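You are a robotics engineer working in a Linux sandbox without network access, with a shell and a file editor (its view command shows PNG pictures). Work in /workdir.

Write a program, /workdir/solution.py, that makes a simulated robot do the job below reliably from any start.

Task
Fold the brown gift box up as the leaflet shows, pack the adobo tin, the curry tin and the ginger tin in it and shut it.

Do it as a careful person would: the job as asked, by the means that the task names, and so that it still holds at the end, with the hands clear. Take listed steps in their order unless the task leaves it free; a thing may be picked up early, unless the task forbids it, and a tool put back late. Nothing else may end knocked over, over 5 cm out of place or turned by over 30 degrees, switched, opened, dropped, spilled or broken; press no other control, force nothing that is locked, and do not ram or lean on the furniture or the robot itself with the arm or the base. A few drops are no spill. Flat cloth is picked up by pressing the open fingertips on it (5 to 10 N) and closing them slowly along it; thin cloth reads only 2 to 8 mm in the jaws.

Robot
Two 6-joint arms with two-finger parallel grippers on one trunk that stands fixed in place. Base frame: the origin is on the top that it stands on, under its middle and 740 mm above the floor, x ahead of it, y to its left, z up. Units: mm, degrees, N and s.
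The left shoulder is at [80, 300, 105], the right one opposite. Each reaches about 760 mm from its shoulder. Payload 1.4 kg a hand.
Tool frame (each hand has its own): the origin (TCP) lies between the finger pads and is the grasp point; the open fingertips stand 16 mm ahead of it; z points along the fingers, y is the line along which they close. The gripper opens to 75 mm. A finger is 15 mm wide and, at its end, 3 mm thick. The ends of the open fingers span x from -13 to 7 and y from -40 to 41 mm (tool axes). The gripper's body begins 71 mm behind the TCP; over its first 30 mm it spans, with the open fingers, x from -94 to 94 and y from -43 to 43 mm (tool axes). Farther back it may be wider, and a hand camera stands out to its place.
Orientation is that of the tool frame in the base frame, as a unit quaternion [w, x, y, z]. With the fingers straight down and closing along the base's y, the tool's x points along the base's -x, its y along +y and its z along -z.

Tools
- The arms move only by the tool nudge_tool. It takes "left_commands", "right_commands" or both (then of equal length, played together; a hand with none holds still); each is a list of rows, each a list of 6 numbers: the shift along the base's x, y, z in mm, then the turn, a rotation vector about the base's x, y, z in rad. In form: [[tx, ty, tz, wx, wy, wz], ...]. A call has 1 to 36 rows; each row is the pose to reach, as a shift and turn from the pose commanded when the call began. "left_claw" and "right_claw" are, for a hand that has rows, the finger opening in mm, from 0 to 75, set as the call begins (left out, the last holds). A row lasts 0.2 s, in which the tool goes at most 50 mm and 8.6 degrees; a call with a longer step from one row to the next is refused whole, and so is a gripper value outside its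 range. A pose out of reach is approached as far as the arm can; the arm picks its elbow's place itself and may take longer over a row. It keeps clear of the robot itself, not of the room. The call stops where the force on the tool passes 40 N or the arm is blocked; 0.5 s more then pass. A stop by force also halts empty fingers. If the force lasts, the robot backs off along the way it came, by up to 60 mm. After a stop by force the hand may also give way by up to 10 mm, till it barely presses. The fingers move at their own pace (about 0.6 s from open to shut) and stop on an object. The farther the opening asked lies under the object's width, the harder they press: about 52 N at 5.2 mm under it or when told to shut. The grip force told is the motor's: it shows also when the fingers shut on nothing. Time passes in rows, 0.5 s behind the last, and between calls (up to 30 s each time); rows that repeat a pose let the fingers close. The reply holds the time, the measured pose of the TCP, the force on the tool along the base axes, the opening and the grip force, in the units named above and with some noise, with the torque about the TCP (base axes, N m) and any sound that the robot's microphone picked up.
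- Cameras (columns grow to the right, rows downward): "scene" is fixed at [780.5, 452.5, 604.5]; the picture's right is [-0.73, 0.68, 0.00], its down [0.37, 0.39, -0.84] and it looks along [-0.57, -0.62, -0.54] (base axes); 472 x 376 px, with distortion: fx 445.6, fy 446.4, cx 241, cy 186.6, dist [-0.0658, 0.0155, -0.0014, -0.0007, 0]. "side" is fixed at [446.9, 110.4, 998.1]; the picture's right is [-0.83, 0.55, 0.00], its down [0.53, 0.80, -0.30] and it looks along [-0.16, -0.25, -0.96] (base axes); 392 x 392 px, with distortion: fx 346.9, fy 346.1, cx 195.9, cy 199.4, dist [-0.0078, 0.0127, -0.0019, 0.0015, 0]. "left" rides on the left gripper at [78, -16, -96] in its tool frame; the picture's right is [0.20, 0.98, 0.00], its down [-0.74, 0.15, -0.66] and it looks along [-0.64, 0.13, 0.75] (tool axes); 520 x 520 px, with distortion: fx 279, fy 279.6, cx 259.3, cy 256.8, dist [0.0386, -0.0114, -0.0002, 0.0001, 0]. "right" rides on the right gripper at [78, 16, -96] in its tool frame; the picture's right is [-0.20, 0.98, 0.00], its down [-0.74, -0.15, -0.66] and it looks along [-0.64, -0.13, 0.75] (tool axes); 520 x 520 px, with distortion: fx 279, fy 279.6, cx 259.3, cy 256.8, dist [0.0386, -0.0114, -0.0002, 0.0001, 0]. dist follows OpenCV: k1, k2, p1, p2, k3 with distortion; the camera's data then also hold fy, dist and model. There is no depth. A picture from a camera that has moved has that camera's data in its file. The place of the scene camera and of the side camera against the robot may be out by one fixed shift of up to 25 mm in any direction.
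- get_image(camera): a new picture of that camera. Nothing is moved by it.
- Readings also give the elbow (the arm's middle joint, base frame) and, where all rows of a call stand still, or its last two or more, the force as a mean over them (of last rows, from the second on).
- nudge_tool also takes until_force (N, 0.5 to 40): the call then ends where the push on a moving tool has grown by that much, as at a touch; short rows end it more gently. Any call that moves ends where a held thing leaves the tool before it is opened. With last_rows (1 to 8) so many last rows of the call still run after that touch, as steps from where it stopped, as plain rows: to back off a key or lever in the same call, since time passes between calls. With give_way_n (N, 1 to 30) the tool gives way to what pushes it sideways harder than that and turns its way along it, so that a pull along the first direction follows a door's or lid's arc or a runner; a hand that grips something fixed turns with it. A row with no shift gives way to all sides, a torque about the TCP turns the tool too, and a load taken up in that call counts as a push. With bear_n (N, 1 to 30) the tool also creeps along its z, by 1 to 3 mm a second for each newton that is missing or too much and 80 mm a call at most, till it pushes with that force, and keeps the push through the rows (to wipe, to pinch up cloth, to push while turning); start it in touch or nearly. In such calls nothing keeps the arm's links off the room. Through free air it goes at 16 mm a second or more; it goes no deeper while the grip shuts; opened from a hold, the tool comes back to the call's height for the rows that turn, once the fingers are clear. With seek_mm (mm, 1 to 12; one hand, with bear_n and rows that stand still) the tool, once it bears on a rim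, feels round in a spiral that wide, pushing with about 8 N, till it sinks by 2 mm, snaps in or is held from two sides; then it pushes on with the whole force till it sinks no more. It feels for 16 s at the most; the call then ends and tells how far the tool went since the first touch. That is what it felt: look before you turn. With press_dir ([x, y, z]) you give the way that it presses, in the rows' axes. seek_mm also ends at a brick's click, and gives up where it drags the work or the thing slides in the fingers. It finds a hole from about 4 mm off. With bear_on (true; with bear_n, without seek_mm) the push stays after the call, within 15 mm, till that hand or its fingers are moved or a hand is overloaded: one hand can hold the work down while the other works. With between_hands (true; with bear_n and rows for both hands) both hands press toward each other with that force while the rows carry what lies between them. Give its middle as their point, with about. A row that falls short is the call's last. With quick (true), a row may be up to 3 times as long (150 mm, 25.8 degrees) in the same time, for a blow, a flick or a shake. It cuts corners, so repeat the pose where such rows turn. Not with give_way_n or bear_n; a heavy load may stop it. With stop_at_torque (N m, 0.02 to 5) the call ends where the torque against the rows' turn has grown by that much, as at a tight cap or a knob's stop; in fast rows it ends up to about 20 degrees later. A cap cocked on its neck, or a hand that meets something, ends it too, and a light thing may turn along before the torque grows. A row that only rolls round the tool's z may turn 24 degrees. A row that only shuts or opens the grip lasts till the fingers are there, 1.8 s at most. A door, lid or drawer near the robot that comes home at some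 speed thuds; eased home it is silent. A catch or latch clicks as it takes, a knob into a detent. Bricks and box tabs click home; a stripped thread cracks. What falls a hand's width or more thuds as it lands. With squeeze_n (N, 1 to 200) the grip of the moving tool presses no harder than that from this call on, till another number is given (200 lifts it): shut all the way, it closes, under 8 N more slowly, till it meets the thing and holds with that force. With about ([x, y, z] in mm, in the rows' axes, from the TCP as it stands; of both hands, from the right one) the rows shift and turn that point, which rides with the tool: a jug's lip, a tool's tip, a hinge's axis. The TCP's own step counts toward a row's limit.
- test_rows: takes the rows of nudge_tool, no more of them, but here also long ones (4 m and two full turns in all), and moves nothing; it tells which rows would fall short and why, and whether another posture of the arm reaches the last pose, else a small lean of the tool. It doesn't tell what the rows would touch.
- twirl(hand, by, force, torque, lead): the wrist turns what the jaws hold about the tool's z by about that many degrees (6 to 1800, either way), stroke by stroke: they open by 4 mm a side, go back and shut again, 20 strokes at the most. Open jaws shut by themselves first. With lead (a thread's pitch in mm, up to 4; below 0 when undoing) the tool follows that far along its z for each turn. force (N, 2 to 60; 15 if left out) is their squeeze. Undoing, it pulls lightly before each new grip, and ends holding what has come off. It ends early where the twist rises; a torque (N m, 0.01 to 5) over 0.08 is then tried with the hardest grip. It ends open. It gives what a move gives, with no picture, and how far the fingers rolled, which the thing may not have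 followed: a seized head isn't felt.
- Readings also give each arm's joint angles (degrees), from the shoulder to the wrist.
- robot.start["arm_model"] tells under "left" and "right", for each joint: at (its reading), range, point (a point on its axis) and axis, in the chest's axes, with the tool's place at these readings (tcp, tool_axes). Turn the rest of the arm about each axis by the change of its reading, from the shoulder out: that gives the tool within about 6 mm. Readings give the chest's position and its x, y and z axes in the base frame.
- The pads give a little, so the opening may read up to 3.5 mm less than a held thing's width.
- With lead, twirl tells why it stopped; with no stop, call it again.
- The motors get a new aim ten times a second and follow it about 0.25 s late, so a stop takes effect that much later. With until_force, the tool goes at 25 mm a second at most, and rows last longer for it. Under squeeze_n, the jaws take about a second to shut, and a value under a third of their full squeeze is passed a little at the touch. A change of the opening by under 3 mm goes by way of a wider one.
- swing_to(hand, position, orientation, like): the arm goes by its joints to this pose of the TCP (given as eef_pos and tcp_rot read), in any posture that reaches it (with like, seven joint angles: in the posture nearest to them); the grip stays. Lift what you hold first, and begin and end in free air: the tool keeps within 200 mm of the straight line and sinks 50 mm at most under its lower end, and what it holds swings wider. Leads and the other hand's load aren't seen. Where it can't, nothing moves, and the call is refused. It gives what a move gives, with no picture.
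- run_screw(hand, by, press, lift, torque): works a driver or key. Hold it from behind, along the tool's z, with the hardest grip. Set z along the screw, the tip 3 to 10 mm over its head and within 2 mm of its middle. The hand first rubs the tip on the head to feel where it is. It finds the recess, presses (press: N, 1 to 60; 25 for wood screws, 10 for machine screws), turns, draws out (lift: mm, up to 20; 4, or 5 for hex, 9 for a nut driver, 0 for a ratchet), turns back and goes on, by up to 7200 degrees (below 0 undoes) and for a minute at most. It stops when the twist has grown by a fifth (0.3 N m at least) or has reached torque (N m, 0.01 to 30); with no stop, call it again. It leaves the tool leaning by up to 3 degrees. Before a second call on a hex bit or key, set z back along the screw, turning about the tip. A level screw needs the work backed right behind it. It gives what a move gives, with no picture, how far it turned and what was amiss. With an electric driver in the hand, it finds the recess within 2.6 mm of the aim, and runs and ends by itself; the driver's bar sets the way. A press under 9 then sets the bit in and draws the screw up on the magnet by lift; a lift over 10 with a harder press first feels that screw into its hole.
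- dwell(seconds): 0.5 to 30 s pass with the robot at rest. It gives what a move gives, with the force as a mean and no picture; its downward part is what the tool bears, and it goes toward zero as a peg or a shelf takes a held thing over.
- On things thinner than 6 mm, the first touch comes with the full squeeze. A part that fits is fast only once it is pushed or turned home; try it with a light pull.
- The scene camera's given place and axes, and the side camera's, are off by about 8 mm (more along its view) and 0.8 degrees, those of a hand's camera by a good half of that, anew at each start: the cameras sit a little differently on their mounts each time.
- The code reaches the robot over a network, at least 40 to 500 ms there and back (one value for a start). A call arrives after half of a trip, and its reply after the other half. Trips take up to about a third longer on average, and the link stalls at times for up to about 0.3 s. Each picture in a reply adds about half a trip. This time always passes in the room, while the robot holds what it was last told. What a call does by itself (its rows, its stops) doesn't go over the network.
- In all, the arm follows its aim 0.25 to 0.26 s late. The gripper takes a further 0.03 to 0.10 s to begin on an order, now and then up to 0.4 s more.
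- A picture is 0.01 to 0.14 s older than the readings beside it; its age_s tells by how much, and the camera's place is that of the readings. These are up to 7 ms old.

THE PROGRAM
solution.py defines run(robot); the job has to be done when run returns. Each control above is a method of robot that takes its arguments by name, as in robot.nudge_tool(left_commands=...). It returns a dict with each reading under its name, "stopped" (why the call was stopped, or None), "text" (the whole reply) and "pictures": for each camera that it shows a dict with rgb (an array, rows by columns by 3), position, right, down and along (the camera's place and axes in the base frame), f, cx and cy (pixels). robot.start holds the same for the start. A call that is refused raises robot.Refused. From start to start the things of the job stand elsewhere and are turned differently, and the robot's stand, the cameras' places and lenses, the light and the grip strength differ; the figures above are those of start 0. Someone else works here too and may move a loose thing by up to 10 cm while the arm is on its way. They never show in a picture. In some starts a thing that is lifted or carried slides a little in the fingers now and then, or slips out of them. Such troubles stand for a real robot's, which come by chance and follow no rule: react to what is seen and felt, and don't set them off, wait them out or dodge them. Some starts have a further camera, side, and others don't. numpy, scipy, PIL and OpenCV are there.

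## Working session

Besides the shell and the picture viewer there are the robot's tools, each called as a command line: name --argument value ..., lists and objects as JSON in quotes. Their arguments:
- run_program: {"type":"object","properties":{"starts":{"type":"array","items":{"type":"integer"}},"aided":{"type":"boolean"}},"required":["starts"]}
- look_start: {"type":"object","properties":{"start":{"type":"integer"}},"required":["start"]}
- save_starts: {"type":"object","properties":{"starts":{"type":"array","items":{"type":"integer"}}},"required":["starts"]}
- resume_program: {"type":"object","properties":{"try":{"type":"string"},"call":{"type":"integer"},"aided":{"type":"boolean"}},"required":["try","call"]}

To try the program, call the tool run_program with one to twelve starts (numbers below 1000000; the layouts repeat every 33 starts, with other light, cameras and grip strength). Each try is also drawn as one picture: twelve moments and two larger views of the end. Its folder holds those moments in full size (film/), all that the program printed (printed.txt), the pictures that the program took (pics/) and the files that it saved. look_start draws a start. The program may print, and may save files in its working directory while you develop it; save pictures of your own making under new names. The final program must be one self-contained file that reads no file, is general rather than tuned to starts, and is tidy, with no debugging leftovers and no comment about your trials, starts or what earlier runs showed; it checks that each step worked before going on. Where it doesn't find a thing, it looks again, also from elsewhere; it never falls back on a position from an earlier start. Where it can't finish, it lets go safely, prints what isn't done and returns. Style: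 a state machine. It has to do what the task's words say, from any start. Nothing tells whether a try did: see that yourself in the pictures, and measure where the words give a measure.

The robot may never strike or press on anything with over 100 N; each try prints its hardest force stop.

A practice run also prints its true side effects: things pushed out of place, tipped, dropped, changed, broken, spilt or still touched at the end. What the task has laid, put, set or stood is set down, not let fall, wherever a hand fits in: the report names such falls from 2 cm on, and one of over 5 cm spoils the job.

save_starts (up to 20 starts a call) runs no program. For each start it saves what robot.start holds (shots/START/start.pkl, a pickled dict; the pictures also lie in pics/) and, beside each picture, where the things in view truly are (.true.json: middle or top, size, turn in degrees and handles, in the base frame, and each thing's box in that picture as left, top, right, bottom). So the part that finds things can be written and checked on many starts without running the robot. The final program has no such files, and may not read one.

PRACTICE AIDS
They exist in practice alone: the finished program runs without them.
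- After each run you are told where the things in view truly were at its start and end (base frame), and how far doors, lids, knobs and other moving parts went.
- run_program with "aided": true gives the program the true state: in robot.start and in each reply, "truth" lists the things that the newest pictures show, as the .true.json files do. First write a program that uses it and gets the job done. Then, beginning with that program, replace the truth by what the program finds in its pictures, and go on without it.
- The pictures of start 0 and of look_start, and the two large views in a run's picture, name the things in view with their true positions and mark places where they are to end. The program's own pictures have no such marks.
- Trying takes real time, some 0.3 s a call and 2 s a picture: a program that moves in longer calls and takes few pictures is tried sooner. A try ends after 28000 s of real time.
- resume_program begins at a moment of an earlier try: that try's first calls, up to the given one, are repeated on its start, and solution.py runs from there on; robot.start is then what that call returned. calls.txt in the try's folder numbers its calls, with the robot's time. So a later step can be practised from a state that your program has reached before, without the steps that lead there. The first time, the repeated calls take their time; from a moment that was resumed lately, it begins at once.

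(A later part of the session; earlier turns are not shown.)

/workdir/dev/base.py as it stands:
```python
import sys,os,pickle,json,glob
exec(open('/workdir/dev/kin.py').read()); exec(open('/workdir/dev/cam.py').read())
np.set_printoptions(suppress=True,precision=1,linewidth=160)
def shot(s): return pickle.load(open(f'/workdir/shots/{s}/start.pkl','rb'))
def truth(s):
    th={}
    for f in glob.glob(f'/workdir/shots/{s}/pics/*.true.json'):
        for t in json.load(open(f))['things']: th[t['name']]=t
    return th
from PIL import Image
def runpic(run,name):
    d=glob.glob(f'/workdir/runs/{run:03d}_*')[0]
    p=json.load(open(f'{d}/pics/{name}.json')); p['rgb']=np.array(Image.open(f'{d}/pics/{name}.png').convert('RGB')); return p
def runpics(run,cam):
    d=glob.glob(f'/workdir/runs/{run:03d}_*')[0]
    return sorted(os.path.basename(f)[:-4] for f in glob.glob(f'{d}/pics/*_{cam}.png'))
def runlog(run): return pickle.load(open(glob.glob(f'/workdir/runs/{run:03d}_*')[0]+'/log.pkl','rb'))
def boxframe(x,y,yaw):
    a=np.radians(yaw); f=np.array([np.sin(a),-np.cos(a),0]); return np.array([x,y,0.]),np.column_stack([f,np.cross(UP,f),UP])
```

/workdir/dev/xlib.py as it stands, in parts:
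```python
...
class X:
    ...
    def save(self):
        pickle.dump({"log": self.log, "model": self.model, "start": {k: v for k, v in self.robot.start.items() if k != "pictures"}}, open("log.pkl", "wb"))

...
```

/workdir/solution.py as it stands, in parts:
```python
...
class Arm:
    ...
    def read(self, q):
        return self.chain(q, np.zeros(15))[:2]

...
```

View /workdir/runs/082_start24/film.png

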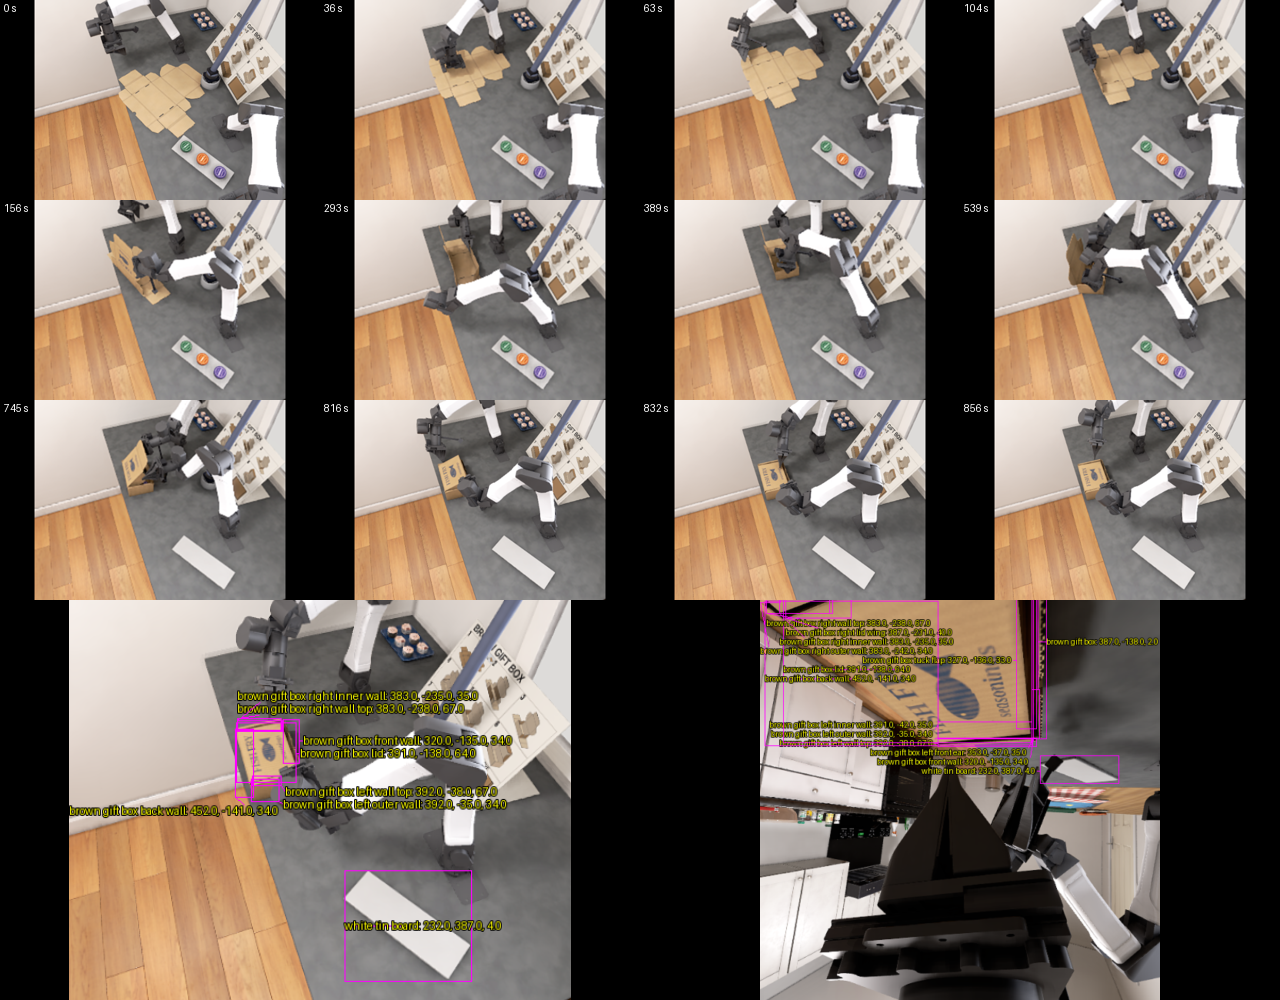

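```bash
cd /workdir; for n in 17 18 22 23 26 27 30 31 37 40; do echo "### e$n"; cat dev/e$n.py; done; echo; for r in 37 38 43 44 45 55 58 60 67 69 74; do echo "== run $r"; python3 - $r <<'EOF'
import sys,glob,re
s=open(glob.glob(f'/workdir/runs/{int(sys.argv[1]):03d}_*')[0]+'/solution.py').read()
i=s.rfind('def main'); t=s[i:].split('RESUME')[0]; print(len(t))
EOF
done
```

```text
### e17
def earpose(c, B, sg, e, sk, w=0, r=38, a=30, lift=0, F=(0, 0, 0), M=(0, 0, 0), shift=0):
    f, u = B[:, 0], B[:, 1]; W = rot(u, -w); o = sg * u
    d = W @ (o * cosd(e) + UP * sind(e)); al = W @ f
    p = c + 64 * f + 2 * UP + al * a + o * (100 + shift) + d * r + UP * lift
    R = tool_axes(-d * cosd(sk) + al * sind(sk), -al)
    return at(p, R, B @ np.array(F, float), (0, 0, 0), B @ np.array(M, float))
def main(x):
    x.pic("side"); h = "right"; sg = -1; sk = 30
    x.by(h, [0, 0, 30])
    drag(x, h, (-20, 0), (400, -217), 93, N=14)
    c, B = x.box()
    x.fly(h, earpose(c, B, sg, 45, sk, shift=45, lift=40)[:2], claw=60)
    x.go(h, earpose(c, B, sg, 45, sk, shift=45, lift=-6), earpose(c, B, sg, 45, sk, lift=-4), mm=12); S(x, "under", h, ("side", "scene", h))
    x.go(h, earpose(c, B, sg, 45, sk), claw=0, squeeze_n=200, hold=4); S(x, "grip", h, ("side", "scene", h))
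    c2, B2 = frame(345, -230, 90)
    x.go(h, earpose(c, B, sg, 70, sk, lift=6), earpose(c2, B2, sg, 90, sk, lift=6), earpose(c2, B2, sg, 90, sk, F=(0, 0, -2)), mm=15); S(x, "back", h, ("side", "scene"))
    for w in (30, 55):
        x.go(h, *[earpose(c2, B2, sg, 90, sk, v, F=(0, 0, -3), M=(0, -0.3, 0)) for v in (w - 18, w)], mm=15); S(x, f"w{w}", h, ("side", "scene"))
    x.relax(h); x.claw(h, 30)
    p, R = x.aim(h); x.go(h, (p - R[:, 2] * 50 + UP * 20, R)); S(x, "off", h, ("side", "scene"))
### e18
def main(x):
    x.pic("side"); h = "right"; sg = -1
    c, B = x.box(); c2, B2 = frame(325, -220, 90)
    p, R = x.pose(h); x.relax(h); x.go(h, (p + c2 - c, R), mm=15); x.relax(h); x.claw(h, 20); S(x, "open", h)
    c, B = x.box(); sk = -5
    x.go(h, earpose(c, B, sg, 80, sk, r=34, a=26), claw=30)
    x.go(h, earpose(c, B, sg, 80, sk, r=34, a=26), claw=0, hold=4); S(x, "regrip", h)
    for w in (30, 62):
        x.go(h, *[earpose(c, B, sg, 85, sk, v, r=34, a=26, F=(0, 0, -3), M=(0, -0.5, 0)) for v in (w - 16, w)], mm=15); S(x, f"w{w}", h, ("side", "scene"))
    x.relax(h); x.claw(h, 30)
    p, R = x.aim(h); x.go(h, (p - R[:, 2] * 45 + UP * 20, R), (p + np.array([-30, -100, 130]), tool_axes(-UP + B[:, 0] * .3, -B[:, 0]))); S(x, "off", h, ("side", "scene"))
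    g = "left"; x.by(g, [0, 0, 40])
    regrip(x, g, 55, -38, 1, fly=True); S(x, "F grip", g, ("side", "scene", g))
### e22
def main(x):
    x.pic("side"); h = "right"; g = "left"; low = (0, 37.5, 16)
    c, B = x.box(); L = lambda *a, **k: lidpose(c, B, -1, *a, d=78, **k)
    x.fly(g, L(0, U=185, dip=35, dn=50, tip=low)[:2], claw=75)
    x.go(g, L(0, U=180, dip=35, dn=-16, tip=low), L(0, U=122, dip=35, dn=-16, tip=low), mm=15); S(x, "under", g, ("side", "scene", g))
    x.go(g, L(25, 10, U=118, dip=15, dn=-5, sk=10, tip=low), L(25, 10, U=115, dn=-5, sk=20, dip=5, tip=low), L(25, 10, U=80, dn=-8, sk=20, tip=low), mm=15); S(x, "in", g, ("side", "scene", g))
    x.go(g, L(25, 5, U=80, sk=20), claw=0, squeeze_n=200, mm=8, hold=4); S(x, "grip", g, ("side", "scene"))
    x.go(g, *[L(a, U=80, sk=20) for a in (45, 70)], L(95, U=80, sk=20, F=(0, 0, -3)), mm=20); S(x, "95", g, ("side", "scene"))
    x.relax(h); x.claw(h, 60); p, R = x.aim(h); x.go(h, (p + UP * 85, R), (p + [0, -220, 110], R)); S(x, "N off", g)
    x.go(g, *[L(a, U=80, sk=20, F=(0, 0, -4), M=(0, .3, 0)) for a in (110, 130, 152)], mm=20); S(x, "152", g, ("side", "scene"))
    x.dwell(30)
    x.go(g, L(120, U=80, sk=20, F=(0, 0, -2)), L(88, U=80, sk=20), mm=20); x.claw(g, 60)
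    p, R = x.aim(g); x.go(g, (p - R[:, 2] * 100, R)); S(x, "off", g, ("side", "scene"))
### e23
def main(x):
    x.pic("side"); h = "right"; g = "left"
    c, B = x.box(); L = lambda *a, **k: lidpose(c, B, -1, *a, d=78, **k)
    p, R = x.aim(h); x.go(h, (p + UP * 85, R)); x.fly(h, (np.array([250, -560, 120]), tool_axes(-UP, [-.5, .5, 0]))); S(x, "N off", g)
    x.go(g, *[L(a, U=80, sk=20, F=(0, 0, -4), M=(0, .3, 0)) for a in (110, 130)], mm=20); S(x, "130", g, ("side", "scene"))
    x.go(g, *[L(a, U=80, sk=20, F=(0, 0, -4), M=(0, .3, 0)) for a in (152,)], mm=20); S(x, "152", g, ("side", "scene"))
    x.dwell(30)
    x.go(g, L(120, U=80, sk=20, F=(0, 0, -2)), L(88, U=80, sk=20), mm=20); x.claw(g, 60)
    p, R = x.aim(g); x.go(g, (p - R[:, 2] * 100, R)); S(x, "off", g, ("side", "scene"))
### e26
def main(x):
    x.pic("side"); h = "right"; g = "left"
    c, B = x.box(); L = lambda *a, **k: lidpose(c, B, -1, *a, d=78, **k)
    p, R = x.aim(h); x.go(h, (p + UP * 85, R)); x.fly(h, (np.array([250, -560, 120]), tool_axes(-UP, [-.5, .5, 0])))
    x.go(g, *[L(a, U=80, sk=20, F=(0, 0, -4), M=(0, .3, 0)) for a in (110, 130)], mm=20); S(x, "130", g, ("side", "scene"))
    for a, lam, N in ((145, 0, 4), (155, 0, 4), (160, 0, 8), (163, 0, 13)):
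        x.go(g, L(a, lam, U=80, sk=20, F=(0, 0, -N), M=(0, .3, 0)), mm=20); S(x, f"{a}", g, ("side", "scene"))
    for i in range(3): x.dwell(30)
    S(x, "held", g)
    x.go(g, L(120, U=80, sk=20, F=(0, 0, -2)), L(95, U=80, sk=20), mm=20); x.claw(g, 60)
    p, R = x.aim(g); x.go(g, (p - R[:, 2] * 100, R)); S(x, "off", g, ("side", "scene"))
    x.dwell(30); S(x, "later", g)
### e27
def main(x):
    x.pic("side"); h = "left"; sg = -1
    p, R = x.aim(h); x.go(h, (p + [-40, 150, 0], R))
    holdwall(x, "right", 60, -28, -1, (305, -255, 268))
    ears(x, h, sg); tap(x, h, sg); chain_in(x, h, "right", sg); roll(x, h, sg)
### e30
def main(x):
    x.pic("side"); h = "right"; g = "left"; c, B = x.box(); to = (375, -165, 245)
    p, R, _ = sidegrip(c, B, -1); x.go(g, poke(c, B, -1, (40, 104), 85, 12, 25, 0), claw=45); x.go(g, (p, R)); x.go(g, (p, R), claw=0, squeeze_n=200, hold=4)
    x.relax(h); x.claw(h, 40); p, R = x.aim(h); x.go(h, (p - R[:, 2] * 70, R)); x.fly(h, (np.array([300, -450, 130]), tool_axes(-UP, [-.8, .5, 0])))
    x.go(g, sidegrip(*frame(*to), -1, z=27), mm=15); x.expect(*to); seat(x, g, 12); S(x, "hold", g, ("side", "scene"))
    ears(x, h, 1, a=20, bb=12); chain_in(x, h, g, 1, b=25); roll(x, h, 1)
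    p, R = x.aim(h); x.go(h, (p - R[:, 2] * 80, R)); S(x, "done", h, ("side", "scene"))
### e31
def main(x):
    x.pic("side"); h = "right"; g = "left"
    click(x, h, 1); park(x, h)
    to = (330, -170, 265); x.go(g, sidegrip(*frame(*to), -1, z=27), mm=15); x.expect(*to); leave(x, g); x.by(g, [0, 100, 20]); S(x, "left", g)
    for name, fu, t in (("adobo tin", (12, -53), 34), ("curry tin", (-16, 0), 27), ("ginger tin", (12, 53), 19)): tin(x, g, name, fu, -1, t)
    sidehold(x, g, -1, (375, -165, 245)); flap(x, h, 1)
### e37
def main(x):
    x.pic("side"); N = "right"; F = "left"; c, B = x.box()
    x.go(N, poke(c, B, 1, (60, 200), 130, 25, 25, 0)); park(x, N)
    to = (310, -150, 268); x.go(F, sidegrip(*frame(*to), -1, z=27), mm=15); x.expect(*to); leave(x, F); x.by(F, [-20, 90, 10]); S(x, "left", F)
    for name, fu, t in (("adobo tin", (15, -53), 25), ("curry tin", (-11, 0), 18), ("ginger tin", (15, 53), 12)): tin(x, F, name, fu, -1, t)
    sidehold(x, F, -1, (360, -150, 228), f=17, b=25, z=25)
    c, B = x.box(); x.fly(N, poke(c, B, 1, (-40, 210), 150, 45, 10, 90)[:2])
    wing(x, N, 1, el=45, el2=35, z=110)
### e40
def main(x):
    x.pic("side"); N = "right"; F = "left"
    x.go(F, (*x.aim(F), -UP * 5))
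    unwing(x, N, 1); S(x, "N off", N); c, B = x.box()
    x.go(N, poke(c, B, 1, (-10, 135), 145, 5, 50, 0), poke(c, B, 1, (-15, 110), 180, 30, 25, 45), claw=0); S(x, "N via", N)
    L = lambda l, s, **k: lidtip(c, B, 1, l, 40, 22, s=s, U=35, **k)
    x.go(N, L(44, 135, off=25), L(45, 135, F=1.5), mm=12); S(x, "N on", N, ("side", "scene"))
    unwing(x, F, -1); S(x, "F off", F, ("side", "scene")); c, B = x.box()
    x.go(N, L(52, 121, F=3), mm=6); S(x, "52", N, ("side", "scene"))
    x.go(N, L(60, 110, F=3), mm=6); S(x, "60", N, ("side", "scene", F))
    if x.truth["lid"]["now"] < 50: return
    tuck(x, F, N, -1, lam0=lidangle(x))
    x.dwell(20); S(x, "later", F, ("side", "scene", F))

== run 37
976
== run 38
885
== run 43
1276
== run 44
784
== run 45
1216
== run 55
824
== run 58
711
== run 60
428
== run 67
600
== run 69
434
== run 74
295
```

```bash
cd /workdir; cat tmp/fit0.py; cat tmp/fit2.py; cat tmp/lay.py; python3 tmp/lay.py | cut -c1-200
```

```text
exec(open('dev/base.py').read())
from scipy.ndimage import map_coordinates
from scipy.optimize import least_squares
half=[(117.5,0),(120.7,7.8),(128.5,11),(128.5,100),(126.5,100),(125,135),(110,160),(66,160),None,(60,176),(60,236),(45,236),(45,239),(19,239),(19,236),(-19,236),(-19,239),(-45,239),(-45,236),(-60,236),(-60,176),None,(-66,160),(-110,160),(-125,135),(-126.5,104),None,(-131,100),(-136,112),(-148,127),(-165,140),(-185,148),(-227,148),(-248,94),None,(-256,88),(-294,88),(-306,83),(-312,70),(-312,0)]
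def samples(step=4):
    P=[];N=[]
    polys=[half]+[[(s*32+a,96+b) for a,b in ((13,2),(13,-2),(-13,-2),(-13,2),(13,2))] for s in (1,-1)]
    for poly in polys:
      for a,b in zip(poly,poly[1:]):
        if a is None or b is None: continue
        a=np.array(a,float);b=np.array(b,float);L=np.linalg.norm(b-a);n=max(1,int(L/step))
        t=(b-a)/L; nrm=np.array([t[1],-t[0]])
        for i in range(n):
            p=a+(b-a)*(i+.5)/n
            for s in (1,-1): P.append([p[0],s*p[1],3]);N.append([nrm[0],s*nrm[1],0])
    return np.array(P),np.array(N)
def card(rgb):
    r,g,b=cv2.GaussianBlur(rgb.astype(np.float32),(0,0),0.7).transpose(2,0,1)+8
    a=np.log(r/g); c=np.log(g/b)
    return np.clip((c-0.1)/0.12,0,1)*np.clip((0.9*c+0.03-a)/0.06,0,1)*np.clip((r-50)/40,0,1)
def fit(pic,c,B,mask,P,N):
    v=View(pic); img=card(v.rgb); p0,R0=v.place.copy(),v.axes.copy()
    W=P@B.T+c; NW=N@B.T; x=np.zeros(6)
    def setx(x):
        v.place=p0+x[:3]; v.axes=Rotation.from_rotvec(x[3:]).as_matrix()@R0
    for rng in (45,35,25,18,12,8,5,4,3,3):
        setx(x); px=v.project(W); n=v.project(W+NW*.5)-px; t=v.project(W+np.cross(UP,NW)*.5)-px
        t/=np.linalg.norm(t,axis=1)[:,None]+1e-9; nn=np.c_[t[:,1],-t[:,0]]; nn*=np.sign((nn*n).sum(1))[:,None]
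        # far side edges show the top rim, near side edges the lower rim
        ok=((W-v.place)@v.axes[:,2]>40)&(px.min(1)>3)&(px.max(1)<516)
        s=np.arange(-rng-4,rng+4.1,.5); Q=px[:,None]+nn[:,None]*s[None,:,None]
        pr=map_coordinates(img,[Q[...,1],Q[...,0]],order=1,cval=np.nan); mk=map_coordinates(mask.astype(float),[Q[...,1],Q[...,0]],order=1,cval=1)>0
        pr[mk]=np.nan
        k=np.r_[np.ones(4),0,-np.ones(4)]/4
        g=np.nan_to_num(np.array([np.correlate(a,k,'same') for a in pr]),nan=0)*np.exp(-.5*(s/rng/1.2)**2)
        i=g.argmax(1); ok&=g.max(1)>.45; tgt=px+nn*s[i][:,None]
        def res(x):
            setx(x); return np.r_[((v.project(W[ok])-tgt[ok])*nn[ok]).sum(1),x[:3]/20*max(1,rng/4),x[3:]/.08*max(1,rng/4)]
        x=least_squares(res,x,loss='cauchy',f_scale=max(.7,rng/5),x_scale=[1,1,1,.004,.004,.004]).x
    r=res(x)[:-6]; setx(x)
    return v,x,(abs(r)<1.2).sum(),ok.sum()
if __name__=='__main__':
    c,B=boxframe(325,6,112); P,N=samples(); out={}
    for h in ('right','left'):
        names=runpics(6,h)[1:]; pics=[runpic(6,n) for n in names]
        mask=cv2.dilate((np.max([card(p['rgb']) for p in pics],0)<.3).astype(np.uint8),np.ones((7,7)))
        for n,p in zip(names,pics):
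            v,x,g,t=fit(p,c,B,mask,P,N); out[n]=(v.place,v.axes,g,t)
            R0=View(p).axes
            print(n,g,t,x[:3],np.degrees(x[3:]),'| cam',R0.T@x[:3],R0.T@np.degrees(x[3:]))
        out[h]=mask
    pickle.dump(out,open('tmp/fit0.pkl','wb'))
exec(open('dev/base.py').read()); exec(open('dev/arm.py').read())
from scipy.optimize import least_squares
np.set_printoptions(precision=2)
O=pickle.load(open('tmp/fit1.pkl','rb')); L=runlog(6); cal={}
for h,tip in (('right',[11.71,-2.71,22.35]),('left',[18.64,-3.76,8.29])):
    A=Arm(L['start']['arm_model'][h],np.array([0,0,105.])); print(A.links.ravel(),A.sign)
    es=[L['log'][i-1] for i,e in enumerate(L['log']) if e['kind']=='pic' and e['cam']==h]; names=runpics(6,h)[1:]
    Q=np.array([np.array(e['reply'][h+'_joint angles'])[A.JOINTS] for e in es])
    p,R=A.read(Q); print(abs(p-[e['reply'][h+'_eef_pos'] for e in es]).max(0), abs(A.solve(p,R)[0]-Q).max())
    V=[View(runpic(6,n)) for n in names]
    cp=np.array([R[i].T@(v.place-p[i]) for i,v in enumerate(V)]); cR=np.array([R[i].T@v.axes for i,v in enumerate(V)]); print('cam in tool',cp.mean(0),cp.std(0))
    v0=View(runpic(6,'000_'+h)); P0=np.array(L['start'][h+'_eef_pos']);R0=quat_matrix(L['start'][h+'_tcp_rot'])
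    camp=R0.T@(v0.place-P0)+np.array([6,0,16])-tip
    ok=np.array([O[n][2]>75 for n in names]); op=np.array([O[n][0] for n in names])[ok]; oR=np.array([O[n][1] for n in names])[ok]; Q=Q[ok]; cR=cR[ok]
    sig=np.r_[[3]*6,[6]*3,.5,.5,2,2,2,1,.5,.5,.5]
    def err(x):
        p,R,_=A.chain(Q,x[:15]); c=p+R@camp; r=R@Rotation.from_rotvec(np.radians(x[15:])).as_matrix()@cR
        return np.c_[op+150*oR[:,:,2]-c-150*r[:,:,2],np.degrees(Rotation.from_matrix(oR@r.transpose(0,2,1)).as_rotvec())]
    x=least_squares(lambda x:np.r_[(err(x)/[1,1,1,.3,.3,.3]).ravel(),x/sig],np.zeros(18),loss='soft_l1').x
    print(x,np.median(abs(err(x)),0)*1.5); cal[h]=x[:15].round(2).tolist()
    A.error=x[:15]; print(abs(A.solve(*A.true(Q))[0]-Q).max())
print(cal)
exec(open('/workdir/dev/base.py').read())
for s in range(33):
    t=truth(s); b=t.get('brown gift box'); o=f"{s:2d} box {b['centre'][0]:.0f},{b['centre'][1]:.0f} y{b['yaw']:.0f}" if b else f"{s} nobox"
    for n in ('white tin board','adobo tin','curry tin','ginger tin'):
        if n in t: o+=f" | {n[0]} {t[n]['centre'][0]:.0f},{t[n]['centre'][1]:.0f}"+(f" y{t[n]['yaw']:.0f}" if n[0]=='w' else '')
    print(o, '' if 'side' in shot(s)['pictures'] else 'NOSIDE', [k for k in t if 'gift' not in k and 'tin' not in k])
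 0 box 286,-243 y59 | w 276,170 y49 | a 342,112 | c 276,170 | g 209,227  []
 1 box 246,-264 y110 | w 229,114 y130 | a 297,170 | c 229,114 | g 161,58  []
 2 box 234,-229 y122 | w 196,150 y-80 | a 109,135 | c 196,150 | g 283,165  []
 3 box 278,-218 y81 | w 216,120 y-76 | a 130,99 | c 216,120 | g 301,141  []
 4 box 281,-108 y61 | w 235,278 y8 | a 248,191 | c 235,278 | g 222,365  []
 5 box 264,146 y64 | a 369,609 | c 285,635 | g 201,661  []
 6 box 292,-232 y83 | w 263,179 y-124 | a 190,228 | c 263,179 | g 336,130  []
 7 box 250,-202 y107 | w 167,100 y89 | a 255,99 | c 167,100 | g 79,101  []
 8 box 268,-195 y106 | w 225,160 y-94 | a 137,166 | c 225,160 | g 313,154  []
 9 box 244,203 y123 | w 207,524 y-140 | a 150,591 | c 207,524 | g 264,457  []
10 box 271,-209 y76 | w 259,224 y-175 | a 252,312 | c 259,224 | g 266,137  []
11 box 300,-229 y102 | w 240,115 y-68 | a 159,82 | c 240,115 | g 322,149  []
12 box 339,216 y98 | a 7,468 | c 95,475 | g 183,483  []
13 box 227,-177 y102 | w 248,159 y-148 | a 202,234 | c 248,159 | g 294,84  []
14 box 340,182 y88 | a 51,529 | c 130,569 | g 208,609  []
15 box 215,-47 y18 | w 358,279 y80 | a 445,263 | c 358,279 | g 272,295  []
16 box 340,205 y67 | a 162,615 | c 244,583 | g 325,550  []
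17 box 271,-230 y127 | w 295,161 y-169 | a 278,247 | c 295,161 | g 311,74  []
18 box 239,163 y105 | a 222,677 | c 192,594 | g 162,511  []
19 box 288,-154 y107 | w 290,192 y77 | a 376,172 | c 290,192 | g 205,212  []
20 box 272,214 y88 | a 35,598 | c 119,625 | g 202,651  []
21 box 260,-312 y117 | w 198,120 y129 | a 267,176 | c 198,120 | g 130,65  []
22 box 230,-318 y101 | w 228,104 y50 | a 296,48 | c 228,104 | g 161,161  []
23 box 294,-226 y107 | w 225,164 y-101 | a 139,182 | c 225,164 | g 311,147  []
24 box 325,6 y112 | w 234,385 y29 | a 277,308 | c 234,385 | g 192,462  []
25 box 281,190 y71 | a 116,598 | c 201,623 | g 285,648  []
26 box 300,-200 y79 | w 251,195 y-84 | a 164,186 | c 251,195 | g 339,204  []
27 box 265,-307 y125 | w 297,72 y119 | a 375,114 | c 297,72 | g 220,30  []
28 box 230,190 y123 | a 67,594 | c 148,627 | g 230,661  []
29 box 244,182 y64 | a 124,584 | c 193,639 | g 263,693  []
30 box 260,-222 y112 | w 220,94 y65 | a 300,56 | c 220,94 | g 141,132  []
31 box 242,239 y79 | a 69,613 | c 156,624 | g 244,635  []
32 box 248,128 y73 | a 366,592 | c 289,635 | g 213,679  []
```

```bash
cd /workdir; for r in 43 44 45 56 57 58 60 69 74; do echo "== run $r"; python3 - $r <<'EOF'
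import sys,glob,re
d=glob.glob(f'/workdir/runs/{int(sys.argv[1]):03d}_*')[0]
s=open(d+'/solution.py').read()
i=s.rfind('def main'); t=s[i:].split('RESUME')[0]; print(t.strip())
EOF
done; for r in 37 38 43 44 55 58; do echo "== $r"; sed -E 's/ rot=\[[^]]*\]//; s/ +/ /g' runs/0${r}_start24/printed.txt | cut -c1-190 | head -24; done
```

```text
== run 43
def main(x):
    x.pic("side"); h = "right"; g = "left"
    c, B = x.box(); p, R, _ = wallpose(c, B, 0, 0, 1)
    x.fly(h, (p + np.array([20, 0, 50]), R), claw=75)
    regrip(x, h, 0, 0, 1); S(x, "N grip", h)
    yaw0 = x.truth["brown gift box"]["yaw"]
    W = lambda a, F=(0, 0, -1.5), M=0: (*wallpose(*frame(310, -200 + 60 * sind(min(180, a - 90)), a), 0, 0, 1, F=F)[:2], np.r_[F, 0, 0, M])
    x.go(h, *[W(a, M=0.1) for a in np.arange(yaw0, 190, 20)], mm=20, deg=7); S(x, "half", h, ("side", "scene"))
    x.go(h, *[W(a, M=0.1) for a in np.linspace(200, 288, 5)], W(288, (0, 0, -5)), mm=20, deg=7); S(x, "turned", h, ("side", "scene"))
    c, B = x.box(); L = lambda *a, **k: lidpose(c, B, -1, *a, d=78, **k)
    x.fly(g, L(0, U=175, dip=35, dn=70)[:2], claw=75)
    x.go(g, L(0, U=180, dip=35, dn=14), L(0, U=145, dip=35, dn=14), mm=15); S(x, "under", g, ("side", "scene", g))
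    x.go(g, L(25, 10, U=128, dip=10, dn=25, sk=10), L(25, 10, U=128, dn=28, sk=20), L(25, 10, U=80, dn=28, sk=20), mm=15); S(x, "in", g, ("side", "scene", g))
    x.go(g, L(25, 5, U=80, sk=20), claw=0, squeeze_n=200, mm=8, hold=4); S(x, "grip", g, ("side", "scene"))
    x.go(g, *[L(a, U=80, sk=20) for a in (45, 70)], L(95, U=80, sk=20, F=(0, 0, -5)), mm=20); S(x, "95", g, ("side", "scene"))
== run 44
def main(x):
    x.pic("side"); h = "right"; g = "left"
    x.go(h, wallpose(*frame(355, -205, 288), 0, 0, 1), mm=15); seat(x, h); S(x, "seat", h)
    c, B = x.box(); L = lambda *a, **k: lidpose(c, B, -1, *a, d=78, **k)
    x.fly(g, L(0, U=175, dip=35, dn=70)[:2], claw=75)
    x.go(g, L(0, U=180, dip=35, dn=14), L(0, U=145, dip=35, dn=14), mm=15); S(x, "under", g, ("side", "scene", g))
    x.go(g, L(25, 10, U=128, dip=10, dn=25, sk=10), L(25, 10, U=128, dn=28, sk=20), L(25, 10, U=80, dn=28, sk=20), mm=15); S(x, "in", g, ("side", "scene", g))
    x.go(g, L(25, 5, U=80, sk=20), claw=0, squeeze_n=200, mm=8, hold=4); S(x, "grip", g, ("side", "scene"))
    x.go(g, *[L(a, U=80, sk=20) for a in (45, 70)], L(95, U=80, sk=20, F=(0, 0, -5)), mm=20); S(x, "95", g, ("side", "scene"))
== run 45
def main(x):
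    x.pic("side"); h = "right"; g = "left"; low = (0, 37.5, 16)
    c, B = x.box(); L = lambda *a, **k: lidpose(c, B, -1, *a, d=78, **k)
    x.fly(g, L(0, U=185, dip=35, dn=50, tip=low)[:2], claw=75)
    x.go(g, L(0, U=180, dip=35, dn=-16, tip=low), L(0, U=122, dip=35, dn=-16, tip=low), mm=15); S(x, "under", g, ("side", "scene", g))
    x.go(g, L(25, 10, U=118, dip=15, dn=-5, sk=10, tip=low), L(25, 10, U=115, dn=-5, sk=20, dip=5, tip=low), L(25, 10, U=80, dn=-8, sk=20, tip=low), mm=15); S(x, "in", g, ("side", "scene", g))
    x.go(g, L(25, 5, U=80, sk=20), claw=0, squeeze_n=200, mm=8, hold=4); S(x, "grip", g, ("side", "scene"))
    x.go(g, *[L(a, U=80, sk=20) for a in (45, 70)], L(95, U=80, sk=20, F=(0, 0, -3)), mm=20); S(x, "95", g, ("side", "scene"))
    x.relax(h); x.claw(h, 60); p, R = x.aim(h); x.go(h, (p + UP * 85, R), (p + [0, -220, 110], R)); S(x, "N off", g)
    x.go(g, *[L(a, U=80, sk=20, F=(0, 0, -4), M=(0, .3, 0)) for a in (110, 130, 152)], mm=20); S(x, "152", g, ("side", "scene"))
    x.dwell(30)
    x.go(g, L(120, U=80, sk=20, F=(0, 0, -2)), L(88, U=80, sk=20), mm=20); x.claw(g, 60)
    p, R = x.aim(g); x.go(g, (p - R[:, 2] * 100, R)); S(x, "off", g, ("side", "scene"))
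== run 56
def main(x):
    x.pic("side"); h = "left"; sg = -1
    p, R = x.aim(h); x.go(h, (p + [-40, 150, 0], R))
    holdwall(x, "right", 60, -28, -1, (305, -255, 268))
    ears(x, h, sg); tap(x, h, sg); chain_in(x, h, "right", sg); roll(x, h, sg)
== run 57
def main(x):
    x.pic("side"); h = "left"; sg = -1
    c, B = x.box(); K = lambda *a, **k: poke(c, B, sg, *a, chi=0, **k)
    x.go(h, K((0, 99), 26, 4, 28), claw=0, squeeze_n=200, hold=6); S(x, "hard", h, ("side", h))
    x.relax(h); x.claw(h, 30); S(x, "free", h, ("side", h))
    x.go(h, K((10, 99), 90, 8, 28), K((30, 130), 130, 15, 28)); S(x, "up", h, ("side", "scene", h))
== run 58
def main(x):
    x.pic("side"); h = "left"; sg = -1
    c, B = x.box(); K = lambda *a, **k: poke(c, B, sg, *a, **k)
    x.claw(h, 30); x.go(h, K((0, 99), 32, 4, 28, 0))
    x.go(h, K((0, 99), 32, 4, 28, 0), claw=0, squeeze_n=6, hold=8); S(x, "soft", h)
    x.go(h, K((0, 99), 20, 4, 28, 0, F=(0, 0, -14)), mm=4, hold=4); S(x, "drag", h)
    x.relax(h); x.claw(h, 30, squeeze_n=200); S(x, "free", h)
    x.go(h, K((10, 99), 90, 8, 28, 0)); x.go(h, K((0, 80), 85, 50, 15, 60), claw=0)
    x.go(h, K((0, 80), 60, 50, 15, 60), K((0, 80), 55, 50, 15, 60, F=(0, 0, -10)), mm=6, hold=4); S(x, "press", h, ("side", h))
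    x.go(h, K((0, 80), 60, 50, 15, 60), K((0, 110), 110, 40, 15, 60)); S(x, "off", h, ("side", h))
== run 60
def main(x):
    x.pic("side"); h = "right"; g = "left"
    click(x, h, 1); park(x, h)
    to = (330, -170, 265); x.go(g, sidegrip(*frame(*to), -1, z=27), mm=15); x.expect(*to); leave(x, g); x.by(g, [0, 100, 20]); S(x, "left", g)
    for name, fu, t in (("adobo tin", (12, -53), 34), ("curry tin", (-16, 0), 27), ("ginger tin", (12, 53), 19)): tin(x, g, name, fu, -1, t)
    sidehold(x, g, -1, (375, -165, 245)); flap(x, h, 1)
== run 69
def main(x):
    x.pic("side"); N = "right"; F = "left"
    sidehold(x, F, -1, (360, -150, 252), f=17, b=25, z=25, down=3); x.expect(360, -150, 252); leave(x, F); x.by(F, [-20, 60, 20]); S(x, "left", F)
    c, B = x.box(); x.fly(N, poke(c, B, 1, (-50, 190), 150, 35, 5, 90)[:2])
    wings(x, to=(365, -150, 266))
    tuck(x, F, -1, 43, to=(365, -165, 280))
    press(x, F, -1)
    x.dwell(20); S(x, "later", F, ("side", "scene", F))
== run 74
def main(x):
    x.pic("side"); N = "right"; F = "left"; c, B = x.box()
    L = lambda l, s, **k: lidtip(c, B, 1, l, 40, 22, s=s, U=35, **k)
    x.go(N, L(52, 121, F=2), L(60, 110, F=2), mm=6); presslid(x, N, 1, 10)
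    tuck(x, F, N, -1)
    x.dwell(20); S(x, "later", F, ("side", "scene", F))
== 37
27 pressed r tip=[-23.9 2.2 3. ] err=[-3.9 2.2 -1. ] gap=75 box 360,-217,2 y93 t0 
29 dragged r tip=[-16.4 3. 5.5] err=[10.6 3.5 1.5] gap=75 box 407,-217,2 y91 t0 
31 up r tip=[-29.5 1.3 44.1] err=[-0.5 1.8 0.1] gap=75 box 409,-217,2 y91 t0 
36 under r tip=[ 102. -120.4 10.6] err=[-1.9 0.7 -4.4] gap=60 box 407,-213,2 y91 t0 
40 grip r tip=[ 105.4 -125.9 30.6] err=[ 3.2 2.7 11.5] gap=2 box 398,-215,3 y96 t1 bw=-1 fw=-4 lfe=44 rfe=1
43 back r tip=[103.4 -99.3 43.6] err=[21.2 6.1 17.4] gap=2 box 363,-226,4 y91 t0 bw=-1 fw=-3 lfe=87 rfe=1
46 w30 r tip=[ 80.8 -99.8 54.6] err=[ 7. 3.2 12.7] gap=2 box 356,-227,2 y90 t0 fw=24 lfe=89 rfe=1
UNREACHABLE right [ 398.8 -330. 48.9] z=[ 1. -0. -0.2] q=[-12.9 -2.1 174.5 -75.6 75.6 -0.6] room=0.5
== 38
47 open r tip=[ 97.9 -116.7 45.4] err=[-0.1 -0.4 -0.6] gap=20 box 328,-209,2 y94 t0 lfe=62 rfe=1
50 regrip r tip=[ 85.2 -100.3 24.4] err=[-1.3 4.7 4.6] gap=2 box 330,-207,2 y94 t0 lfe=78 rfe=1
53 w30 r tip=[ 74.4 -100.2 30. ] err=[-1.5 2.9 0.2] gap=2 box 330,-206,2 y93 t0 fw=30 lfe=84 rfe=1
56 w62 r tip=[ 57.1 -100.1 29.4] err=[-3.3 1.3 -2.8] gap=2 box 329,-208,2 y93 t0 fw=61 lfe=84 rfe=1
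61 off r tip=[ 26.1 -208.3 149.8] err=[-0.3 0.9 -3.2] gap=30 box 319,-199,2 y92 t0 fw=31 lfe=49 rfe=1
UNREACHABLE left [187.9 621.7 151.8] z=[-0. -0. -1.] q=[-62.2 22.9 71. 86. 90.5 -61.4] room=2.0
== 43
65 N grip r tip=[66.5 0.2 28.9] err=[-5.5 -1.6 -7.1] gap=2 box 310,-200,9 y92 t5 bw=3 fw=83 lfe=48 rfe=1
68 half r tip=[65.9 -1.2 33.1] err=[-3.5 3.9 -2.9] gap=2 box 303,-145,13 y171 t7 bw=4 fw=82 lfe=48 rfe=1
71 turned r tip=[62.4 -1.4 32.8] err=[ 1.8 0.6 -3.2] gap=2 box 308,-205,14 y-74 t7 bw=4 fw=82 lbe=1 lfe=48 rfe=1
STOPPED 73 stopped in row 9 (left hand): the force on the tool passed its limit at 40 N (the readings are from after the stop); the commanded pose is now the measured one
box 308,-205,13 y-74 t7 bw=4 fw=83 lbe=1 lfe=48 llw=1 l=1 rfe=1
UNREACHABLE stopped
== 44
STOPPED 72 stopped in row 10 (right hand): the force on the tool changed by as much as was asked; the commanded pose now lies on the row's line, as far along as the tool got
74 seat r tip=[63.1 -2.3 7.3] err=[ 0.1 -0.9 -1. ] gap=2 box 357,-207,2 y-72 t0 fw=89 lbe=1 lfe=48 rbe=1 rfe=1
79 under l tip=[-203.5 -144.7 15.1] err=[ 3.5 0.3 -0.9] gap=75 box 357,-207,2 y-72 t0 fw=89 lbe=1 lfe=48 llw=1 rbe=1 rfe=1
83 in l tip=[-170.5 -79.1 100. ] err=[0.3 0.9 2.9] gap=75 box 357,-207,2 y-72 t0 fw=89 lbe=1 lfe=48 llw=1 rbe=1 rfe=1
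86 grip l tip=[-189.8 -81.2 69.1] err=[ 0.6 -1.2 0.6] gap=0 box 357,-207,2 y-72 t0 fw=89 lbe=1 lfe=48 llw=1 rbe=1 rfe=1
89 95 l tip=[-44.3 -99.3 92.3] err=[ 7.2 -19.3 -52.2] gap=0 box 357,-207,2 y-72 t0 fw=89 lbe=1 lfe=48 llw=1 rbe=1 rfe=1
== 55
98 130 l tip=[ 20. -89.2 101.7] err=[-1.3 -3.6 -9.9] gap=2 box 352,-218,2 y-74 t0 bw=127 fw=52 lbe=1 lfe=48 llw=-1 l=4 rbe=1 rfe=1
101 145 l tip=[ 41.7 -88.5 79.9] err=[-4.6 -2.5 -4.1] gap=2 box 352,-219,2 y-74 t0 bw=138 fw=52 lbe=-4 lfe=48 l=10 rbe=1 rfe=1
104 155 l tip=[ 53.2 -91. 75.4] err=[-4.4 -1.3 12.9] gap=2 box 352,-223,11 y-74 t6 bw=139 fw=52 lbe=-7 lfe=48 llw=1 low=3 l=13 rbe=1 rfe=1
107 160 l tip=[ 61.1 -93.9 72.6] err=[-0.4 -1.4 21.7] gap=2 box 352,-226,22 y-74 t12 bw=140 fw=52 lbe=-8 lfe=48 llw=1 low=6 l=12 rbe=1 rfe=1
110 163 l tip=[ 65.4 -94.2 66.1] err=[ 2.1 -2.4 22.3] gap=2 box 350,-227,27 y-75 t17 bw=141 fw=52 lbe=-10 lfe=48 low=8 l=10 rbe=1 rfe=1
114 held l tip=[ 65.7 -98.5 62.6] err=[ 0.8 -3.2 18.8] gap=2 box 355,-227,36 y-73 t18 bw=146 fw=53 lbe=-24 lfe=42 llw=-7 low=12 l=7 rbe=1 rfe=1
119 off l tip=[ -53.8 -180.8 181.3] err=[0.3 2. 2.8] gap=60 box 352,-220,2 y-74 t0 bw=86 fw=53 lbe=-11 lfe=42 llw=1 l=1 rbe=1 rfe=1
121 later l tip=[ -54. -183.4 177.5] err=[ 0. -0.7 -1. ] gap=60 box 352,-220,2 y-74 t0 bw=86 fw=53 lbe=-11 lfe=42 llw=1 l=1 rbe=1 rfe=1
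== 58
210 soft l tip=[ -0.6 -100.4 30.2] err=[ 0.1 -1.5 -1.8] gap=10 box 304,-253,2 y-92 t0 bw=86 fw=89 lbe=90 lfe=90 liw=109 llw=1 low=90 lwt=71 rbe=-10 rfe=1 rwt=1
 !! 211 ['heard: click, click']
212 drag l tip=[ 6.5 -100.1 2.9] err=[ 7.3 -2.1 -17.1] gap=10 box 304,-252,2 y-92 t0 bw=86 fw=89 lbe=90 lfe=90 liw=98 llw=1 low=90 lwt=82 rbe=-10 rfe=1 rwt=1
215 free l tip=[ 3. -99.7 7. ] err=[-3.5 0.3 4.1] gap=30 box 304,-252,2 y-92 t0 bw=86 fw=89 lbe=90 lfe=90 liw=97 llw=1 low=90 lwt=82 rbe=-10 rfe=1 rwt=1
220 press l tip=[ 1.2 -80.2 58.6] err=[ 1.7 -1.2 3.6] gap=0 box 304,-252,2 y-92 t0 bw=86 fw=89 lbe=90 lfe=90 liw=92 llw=1 low=90 lwt=88 rbe=-10 rfe=1 rwt=1
223 off l tip=[ -2. -109.2 108.6] err=[-1. -0.3 -1.4] gap=0 box 304,-252,2 y-92 t0 bw=86 fw=89 lbe=90 lfe=90 liw=92 llw=1 low=90 lwt=87 rbe=-10 rfe=1 rwt=1
```

```bash
cd /workdir; cat tmp/top.py; cat dev/mont.py; python3 - <<'EOF'
exec(open('/workdir/dev/base.py').read())
S={}
for s in range(33):
    for n,t in truth(s).items(): S.setdefault(n,set()).add(tuple(t['size']))
for n,v in S.items(): print(n,v)
for s in range(0,33,4):
    d=shot(s); print(s,d['chest position'],[ (k,np.round(p['position']),p['rgb'].shape[:2],round(p['f'])) for k,p in d['pictures'].items() if k in('scene','side')], d['left_eef_pos'], d['arm_model']['left']['point'][0])
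print([k for k in d]); print(d['text'][:1500])
EOF
```

```text
exec(open('/workdir/dev/base.py').read())
import cv2
xs=np.arange(650,-150,-5.); ys=np.arange(800,-800,-5.)
X,Y=np.meshgrid(xs,ys,indexing='ij'); P=np.stack([X,Y,0*X],-1)
tiles=[]
for s in range(33):
    st=shot(s); out=np.zeros(X.shape+(3,),np.uint8)
    for cam in ('scene','side'):
        if cam not in st['pictures']: continue
        v=View(st['pictures'][cam]); q=v.project(P).astype(np.float32); h,w=v.rgb.shape[:2]
        m=(q[...,0]>0)&(q[...,0]<w-1)&(q[...,1]>0)&(q[...,1]<h-1)&((P-v.place)@v.axes[:,2]>50)
        out[m]=cv2.remap(v.rgb,q[...,0],q[...,1],cv2.INTER_LINEAR)[m]
    px=lambda x,y:(int((800-y)/5),int((650-x)/5))
    cv2.rectangle(out,px(450,-40),px(120,-540),(0,255,0),1); cv2.putText(out,str(s),(3,14),0,.5,(255,0,0),2)
    tiles.append(out)
tiles+=[tiles[0]*0]*2
Image.fromarray(np.vstack([np.hstack(tiles[i:i+5]) for i in range(0,35,5)])).save('/workdir/tmp/b.png')
import sys,glob,cv2,numpy as np,os
import os; os.system("rm -f /workdir/tmp/a.png")
d=sys.argv[1]
if d=='last': d=sorted(glob.glob('/workdir/runs/*'))[-1]
elif not os.path.isdir(d): d=glob.glob(f'/workdir/runs/{int(d):03d}_*')[0]
cams=sys.argv[2].split(','); cols=int(sys.argv[3]); w=int(sys.argv[4])
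lo,hi=(int(sys.argv[5]),int(sys.argv[6])) if len(sys.argv)>6 else (1,9999)
crop=list(map(int,sys.argv[7:11])) if len(sys.argv)>10 else None
fs=[f for f in sorted(glob.glob(d+'/pics/*.png')) if os.path.basename(f)[:-4].split('_')[1] in cams and lo<=int(os.path.basename(f).split('_')[0])<=hi]
ims=[]
for f in fs:
    im=cv2.imread(f)
    if crop: im=im[crop[1]:crop[3],crop[0]:crop[2]]
    im=cv2.resize(im,(w,int(w*im.shape[0]/im.shape[1])),interpolation=cv2.INTER_CUBIC if w>im.shape[1] else cv2.INTER_AREA)
    cv2.putText(im,os.path.basename(f)[:-4],(4,16),0,.55,(0,0,255),2); ims.append(im)
h=max(i.shape[0] for i in ims)
ims=[np.pad(i,((0,h-i.shape[0]),(0,0),(0,0))) for i in ims]
while len(ims)%cols: ims.append(ims[0]*0)
cv2.imwrite('/workdir/tmp/a.png',np.vstack([np.hstack(ims[i:i+cols]) for i in range(0,len(ims),cols)]))
print(d,len(fs))Traceback (most recent call last):
  File "<stdin>", line 4, in <module>
KeyError: 'size'
```

```bash
cd /workdir; python3 - <<'EOF'
exec(open('/workdir/dev/base.py').read())
S={}
for s in range(33):
    for n,t in truth(s).items(): S.setdefault(n,set()).add(tuple(t.get('size',())))
for n,v in S.items():
    if len(v)>1 or 'gift box ' not in n: print(n,list(v)[:6])
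for s in range(0,33,4):
    d=shot(s); print(s,d['chest position'],[ (k,np.round(p['position']),p['rgb'].shape[:2],round(p['f'])) for k,p in d['pictures'].items()], d['left_eef_pos'], d['arm_model']['left']['point'][0])
print([k for k in d]); print(d['pictures']['left'].keys())
EOF
python3 - <<'EOF'
exec(open('/workdir/dev/base.py').read())
tiles=[]
for s in range(33):
    im=shot(s)['pictures']['side']['rgb'].copy(); im=cv2.resize(im,(280,280),interpolation=cv2.INTER_AREA); cv2.putText(im,str(s),(3,18),0,.7,(255,0,0),2); tiles.append(im)
tiles+=[tiles[0]*0]*2
Image.fromarray(np.vstack([np.hstack(tiles[i:i+7]) for i in range(0,35,7)])).save('/workdir/tmp/a.png')
EOF
python3 tmp/top.py
```

```text
brown gift box [(206.0, 128.0, 3.0)]
adobo tin [(51.0, 51.0, 18.0)]
curry tin [(51.0, 51.0, 18.0)]
ginger tin [(51.0, 51.0, 18.0)]
white tin board [(90.0, 270.0, 8.0)]
0 [0.1, 0.0, 104.9] [('scene', array([780., 452., 604.]), (376, 472), 446), ('right', array([ 322., -278.,  222.]), (520, 520), 279), ('left', array([320., 278., 213.]), (520, 520), 279), ('side', array([447., 110., 998.]), (392, 392), 347)] [397.6, 294.4, 115.0] [60.0, 300.0, -40.9]
4 [-0.2, 0.2, 105.1] [('scene', array([1428., 1224., 1454.]), (376, 472), 473), ('right', array([ 321., -279.,  222.]), (520, 520), 279), ('left', array([319., 280., 215.]), (520, 520), 279), ('side', array([470., 247., 996.]), (392, 392), 320)] [396.9, 294.5, 117.3] [60.0, 300.0, -40.9]
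8 [-0.2, -0.1, 105.0] [('scene', array([ 493., -792., 1175.]), (376, 472), 473), ('right', array([ 320., -280.,  222.]), (520, 520), 279), ('left', array([320., 280., 218.]), (520, 520), 279), ('side', array([ 298.,  228., 1032.]), (392, 392), 400)] [397.8, 294.5, 119.9] [60.0, 300.0, -40.9]
12 [0.2, -0.2, 105.0] [('scene', array([ 536., -331.,  909.]), (376, 472), 404), ('right', array([ 319., -278.,  222.]), (520, 520), 279), ('left', array([320., 278., 216.]), (520, 520), 279), ('side', array([ 482.,  328., 1021.]), (392, 392), 384)] [396.8, 293.9, 117.5] [60.0, 300.0, -40.9]
16 [0.0, -0.0, 105.1] [('scene', array([ 726., 1102.,  930.]), (376, 472), 473), ('right', array([ 321., -277.,  222.]), (520, 520), 279), ('left', array([320., 278., 212.]), (520, 520), 279), ('side', array([ 590.,   38., 1035.]), (392, 392), 352)] [397.3, 294.5, 114.4] [60.0, 300.0, -40.9]
20 [0.0, 0.1, 104.9] [('scene', array([513., 799., 834.]), (376, 472), 389), ('right', array([ 321., -278.,  222.]), (520, 520), 279), ('left', array([319., 278., 216.]), (520, 520), 279), ('side', array([ 323.,  214., 1114.]), (392, 392), 298)] [397.5, 293.7, 117.7] [60.0, 300.0, -40.9]
24 [-0.2, -0.0, 105.0] [('scene', array([494., 652., 903.]), (376, 472), 408), ('right', array([ 320., -278.,  220.]), (520, 520), 279), ('left', array([110., 611., 208.]), (520, 520), 279), ('side', array([ 509.,   18., 1035.]), (392, 392), 340)] [187.9, 628.8, 110.8] [60.0, 300.0, -40.9]
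28 [-0.1, 0.1, 104.9] [('scene', array([309., 983., 762.]), (376, 472), 411), ('right', array([ 320., -278.,  222.]), (520, 520), 279), ('left', array([320., 278., 216.]), (520, 520), 279), ('side', array([ 420.,  240., 1129.]), (392, 392), 298)] [397.1, 294.0, 118.2] [60.0, 300.0, -40.9]
32 [-0.0, 0.1, 105.2] [('scene', array([ 429., -328.,  938.]), (376, 472), 357), ('right', array([ 320., -278.,  223.]), (520, 520), 279), ('left', array([320., 277., 208.]), (520, 520), 279), ('side', array([ 543.,  338., 1072.]), (392, 392), 380)] [398.2, 293.3, 110.6] [60.0, 300.0, -40.9]
['stopped', 'text', 'clock', 'left_eef_pos', 'left_tcp_rot', 'left_wrist_force', 'left_wrist_torque', 'left_finger_gap', 'left_grasp_force', 'left_joint angles', 'left_elbow', 'right_eef_pos', 'right_tcp_rot', 'right_wrist_force', 'right_wrist_torque', 'right_finger_gap', 'right_grasp_force', 'right_joint angles', 'right_elbow', 'chest position', 'chest axes', 'pictures', 'arm_model']
dict_keys(['position', 'right', 'down', 'along', 'f', 'cx', 'cy', 'fy', 'dist', 'model', 'age_s', 'rgb'])
```

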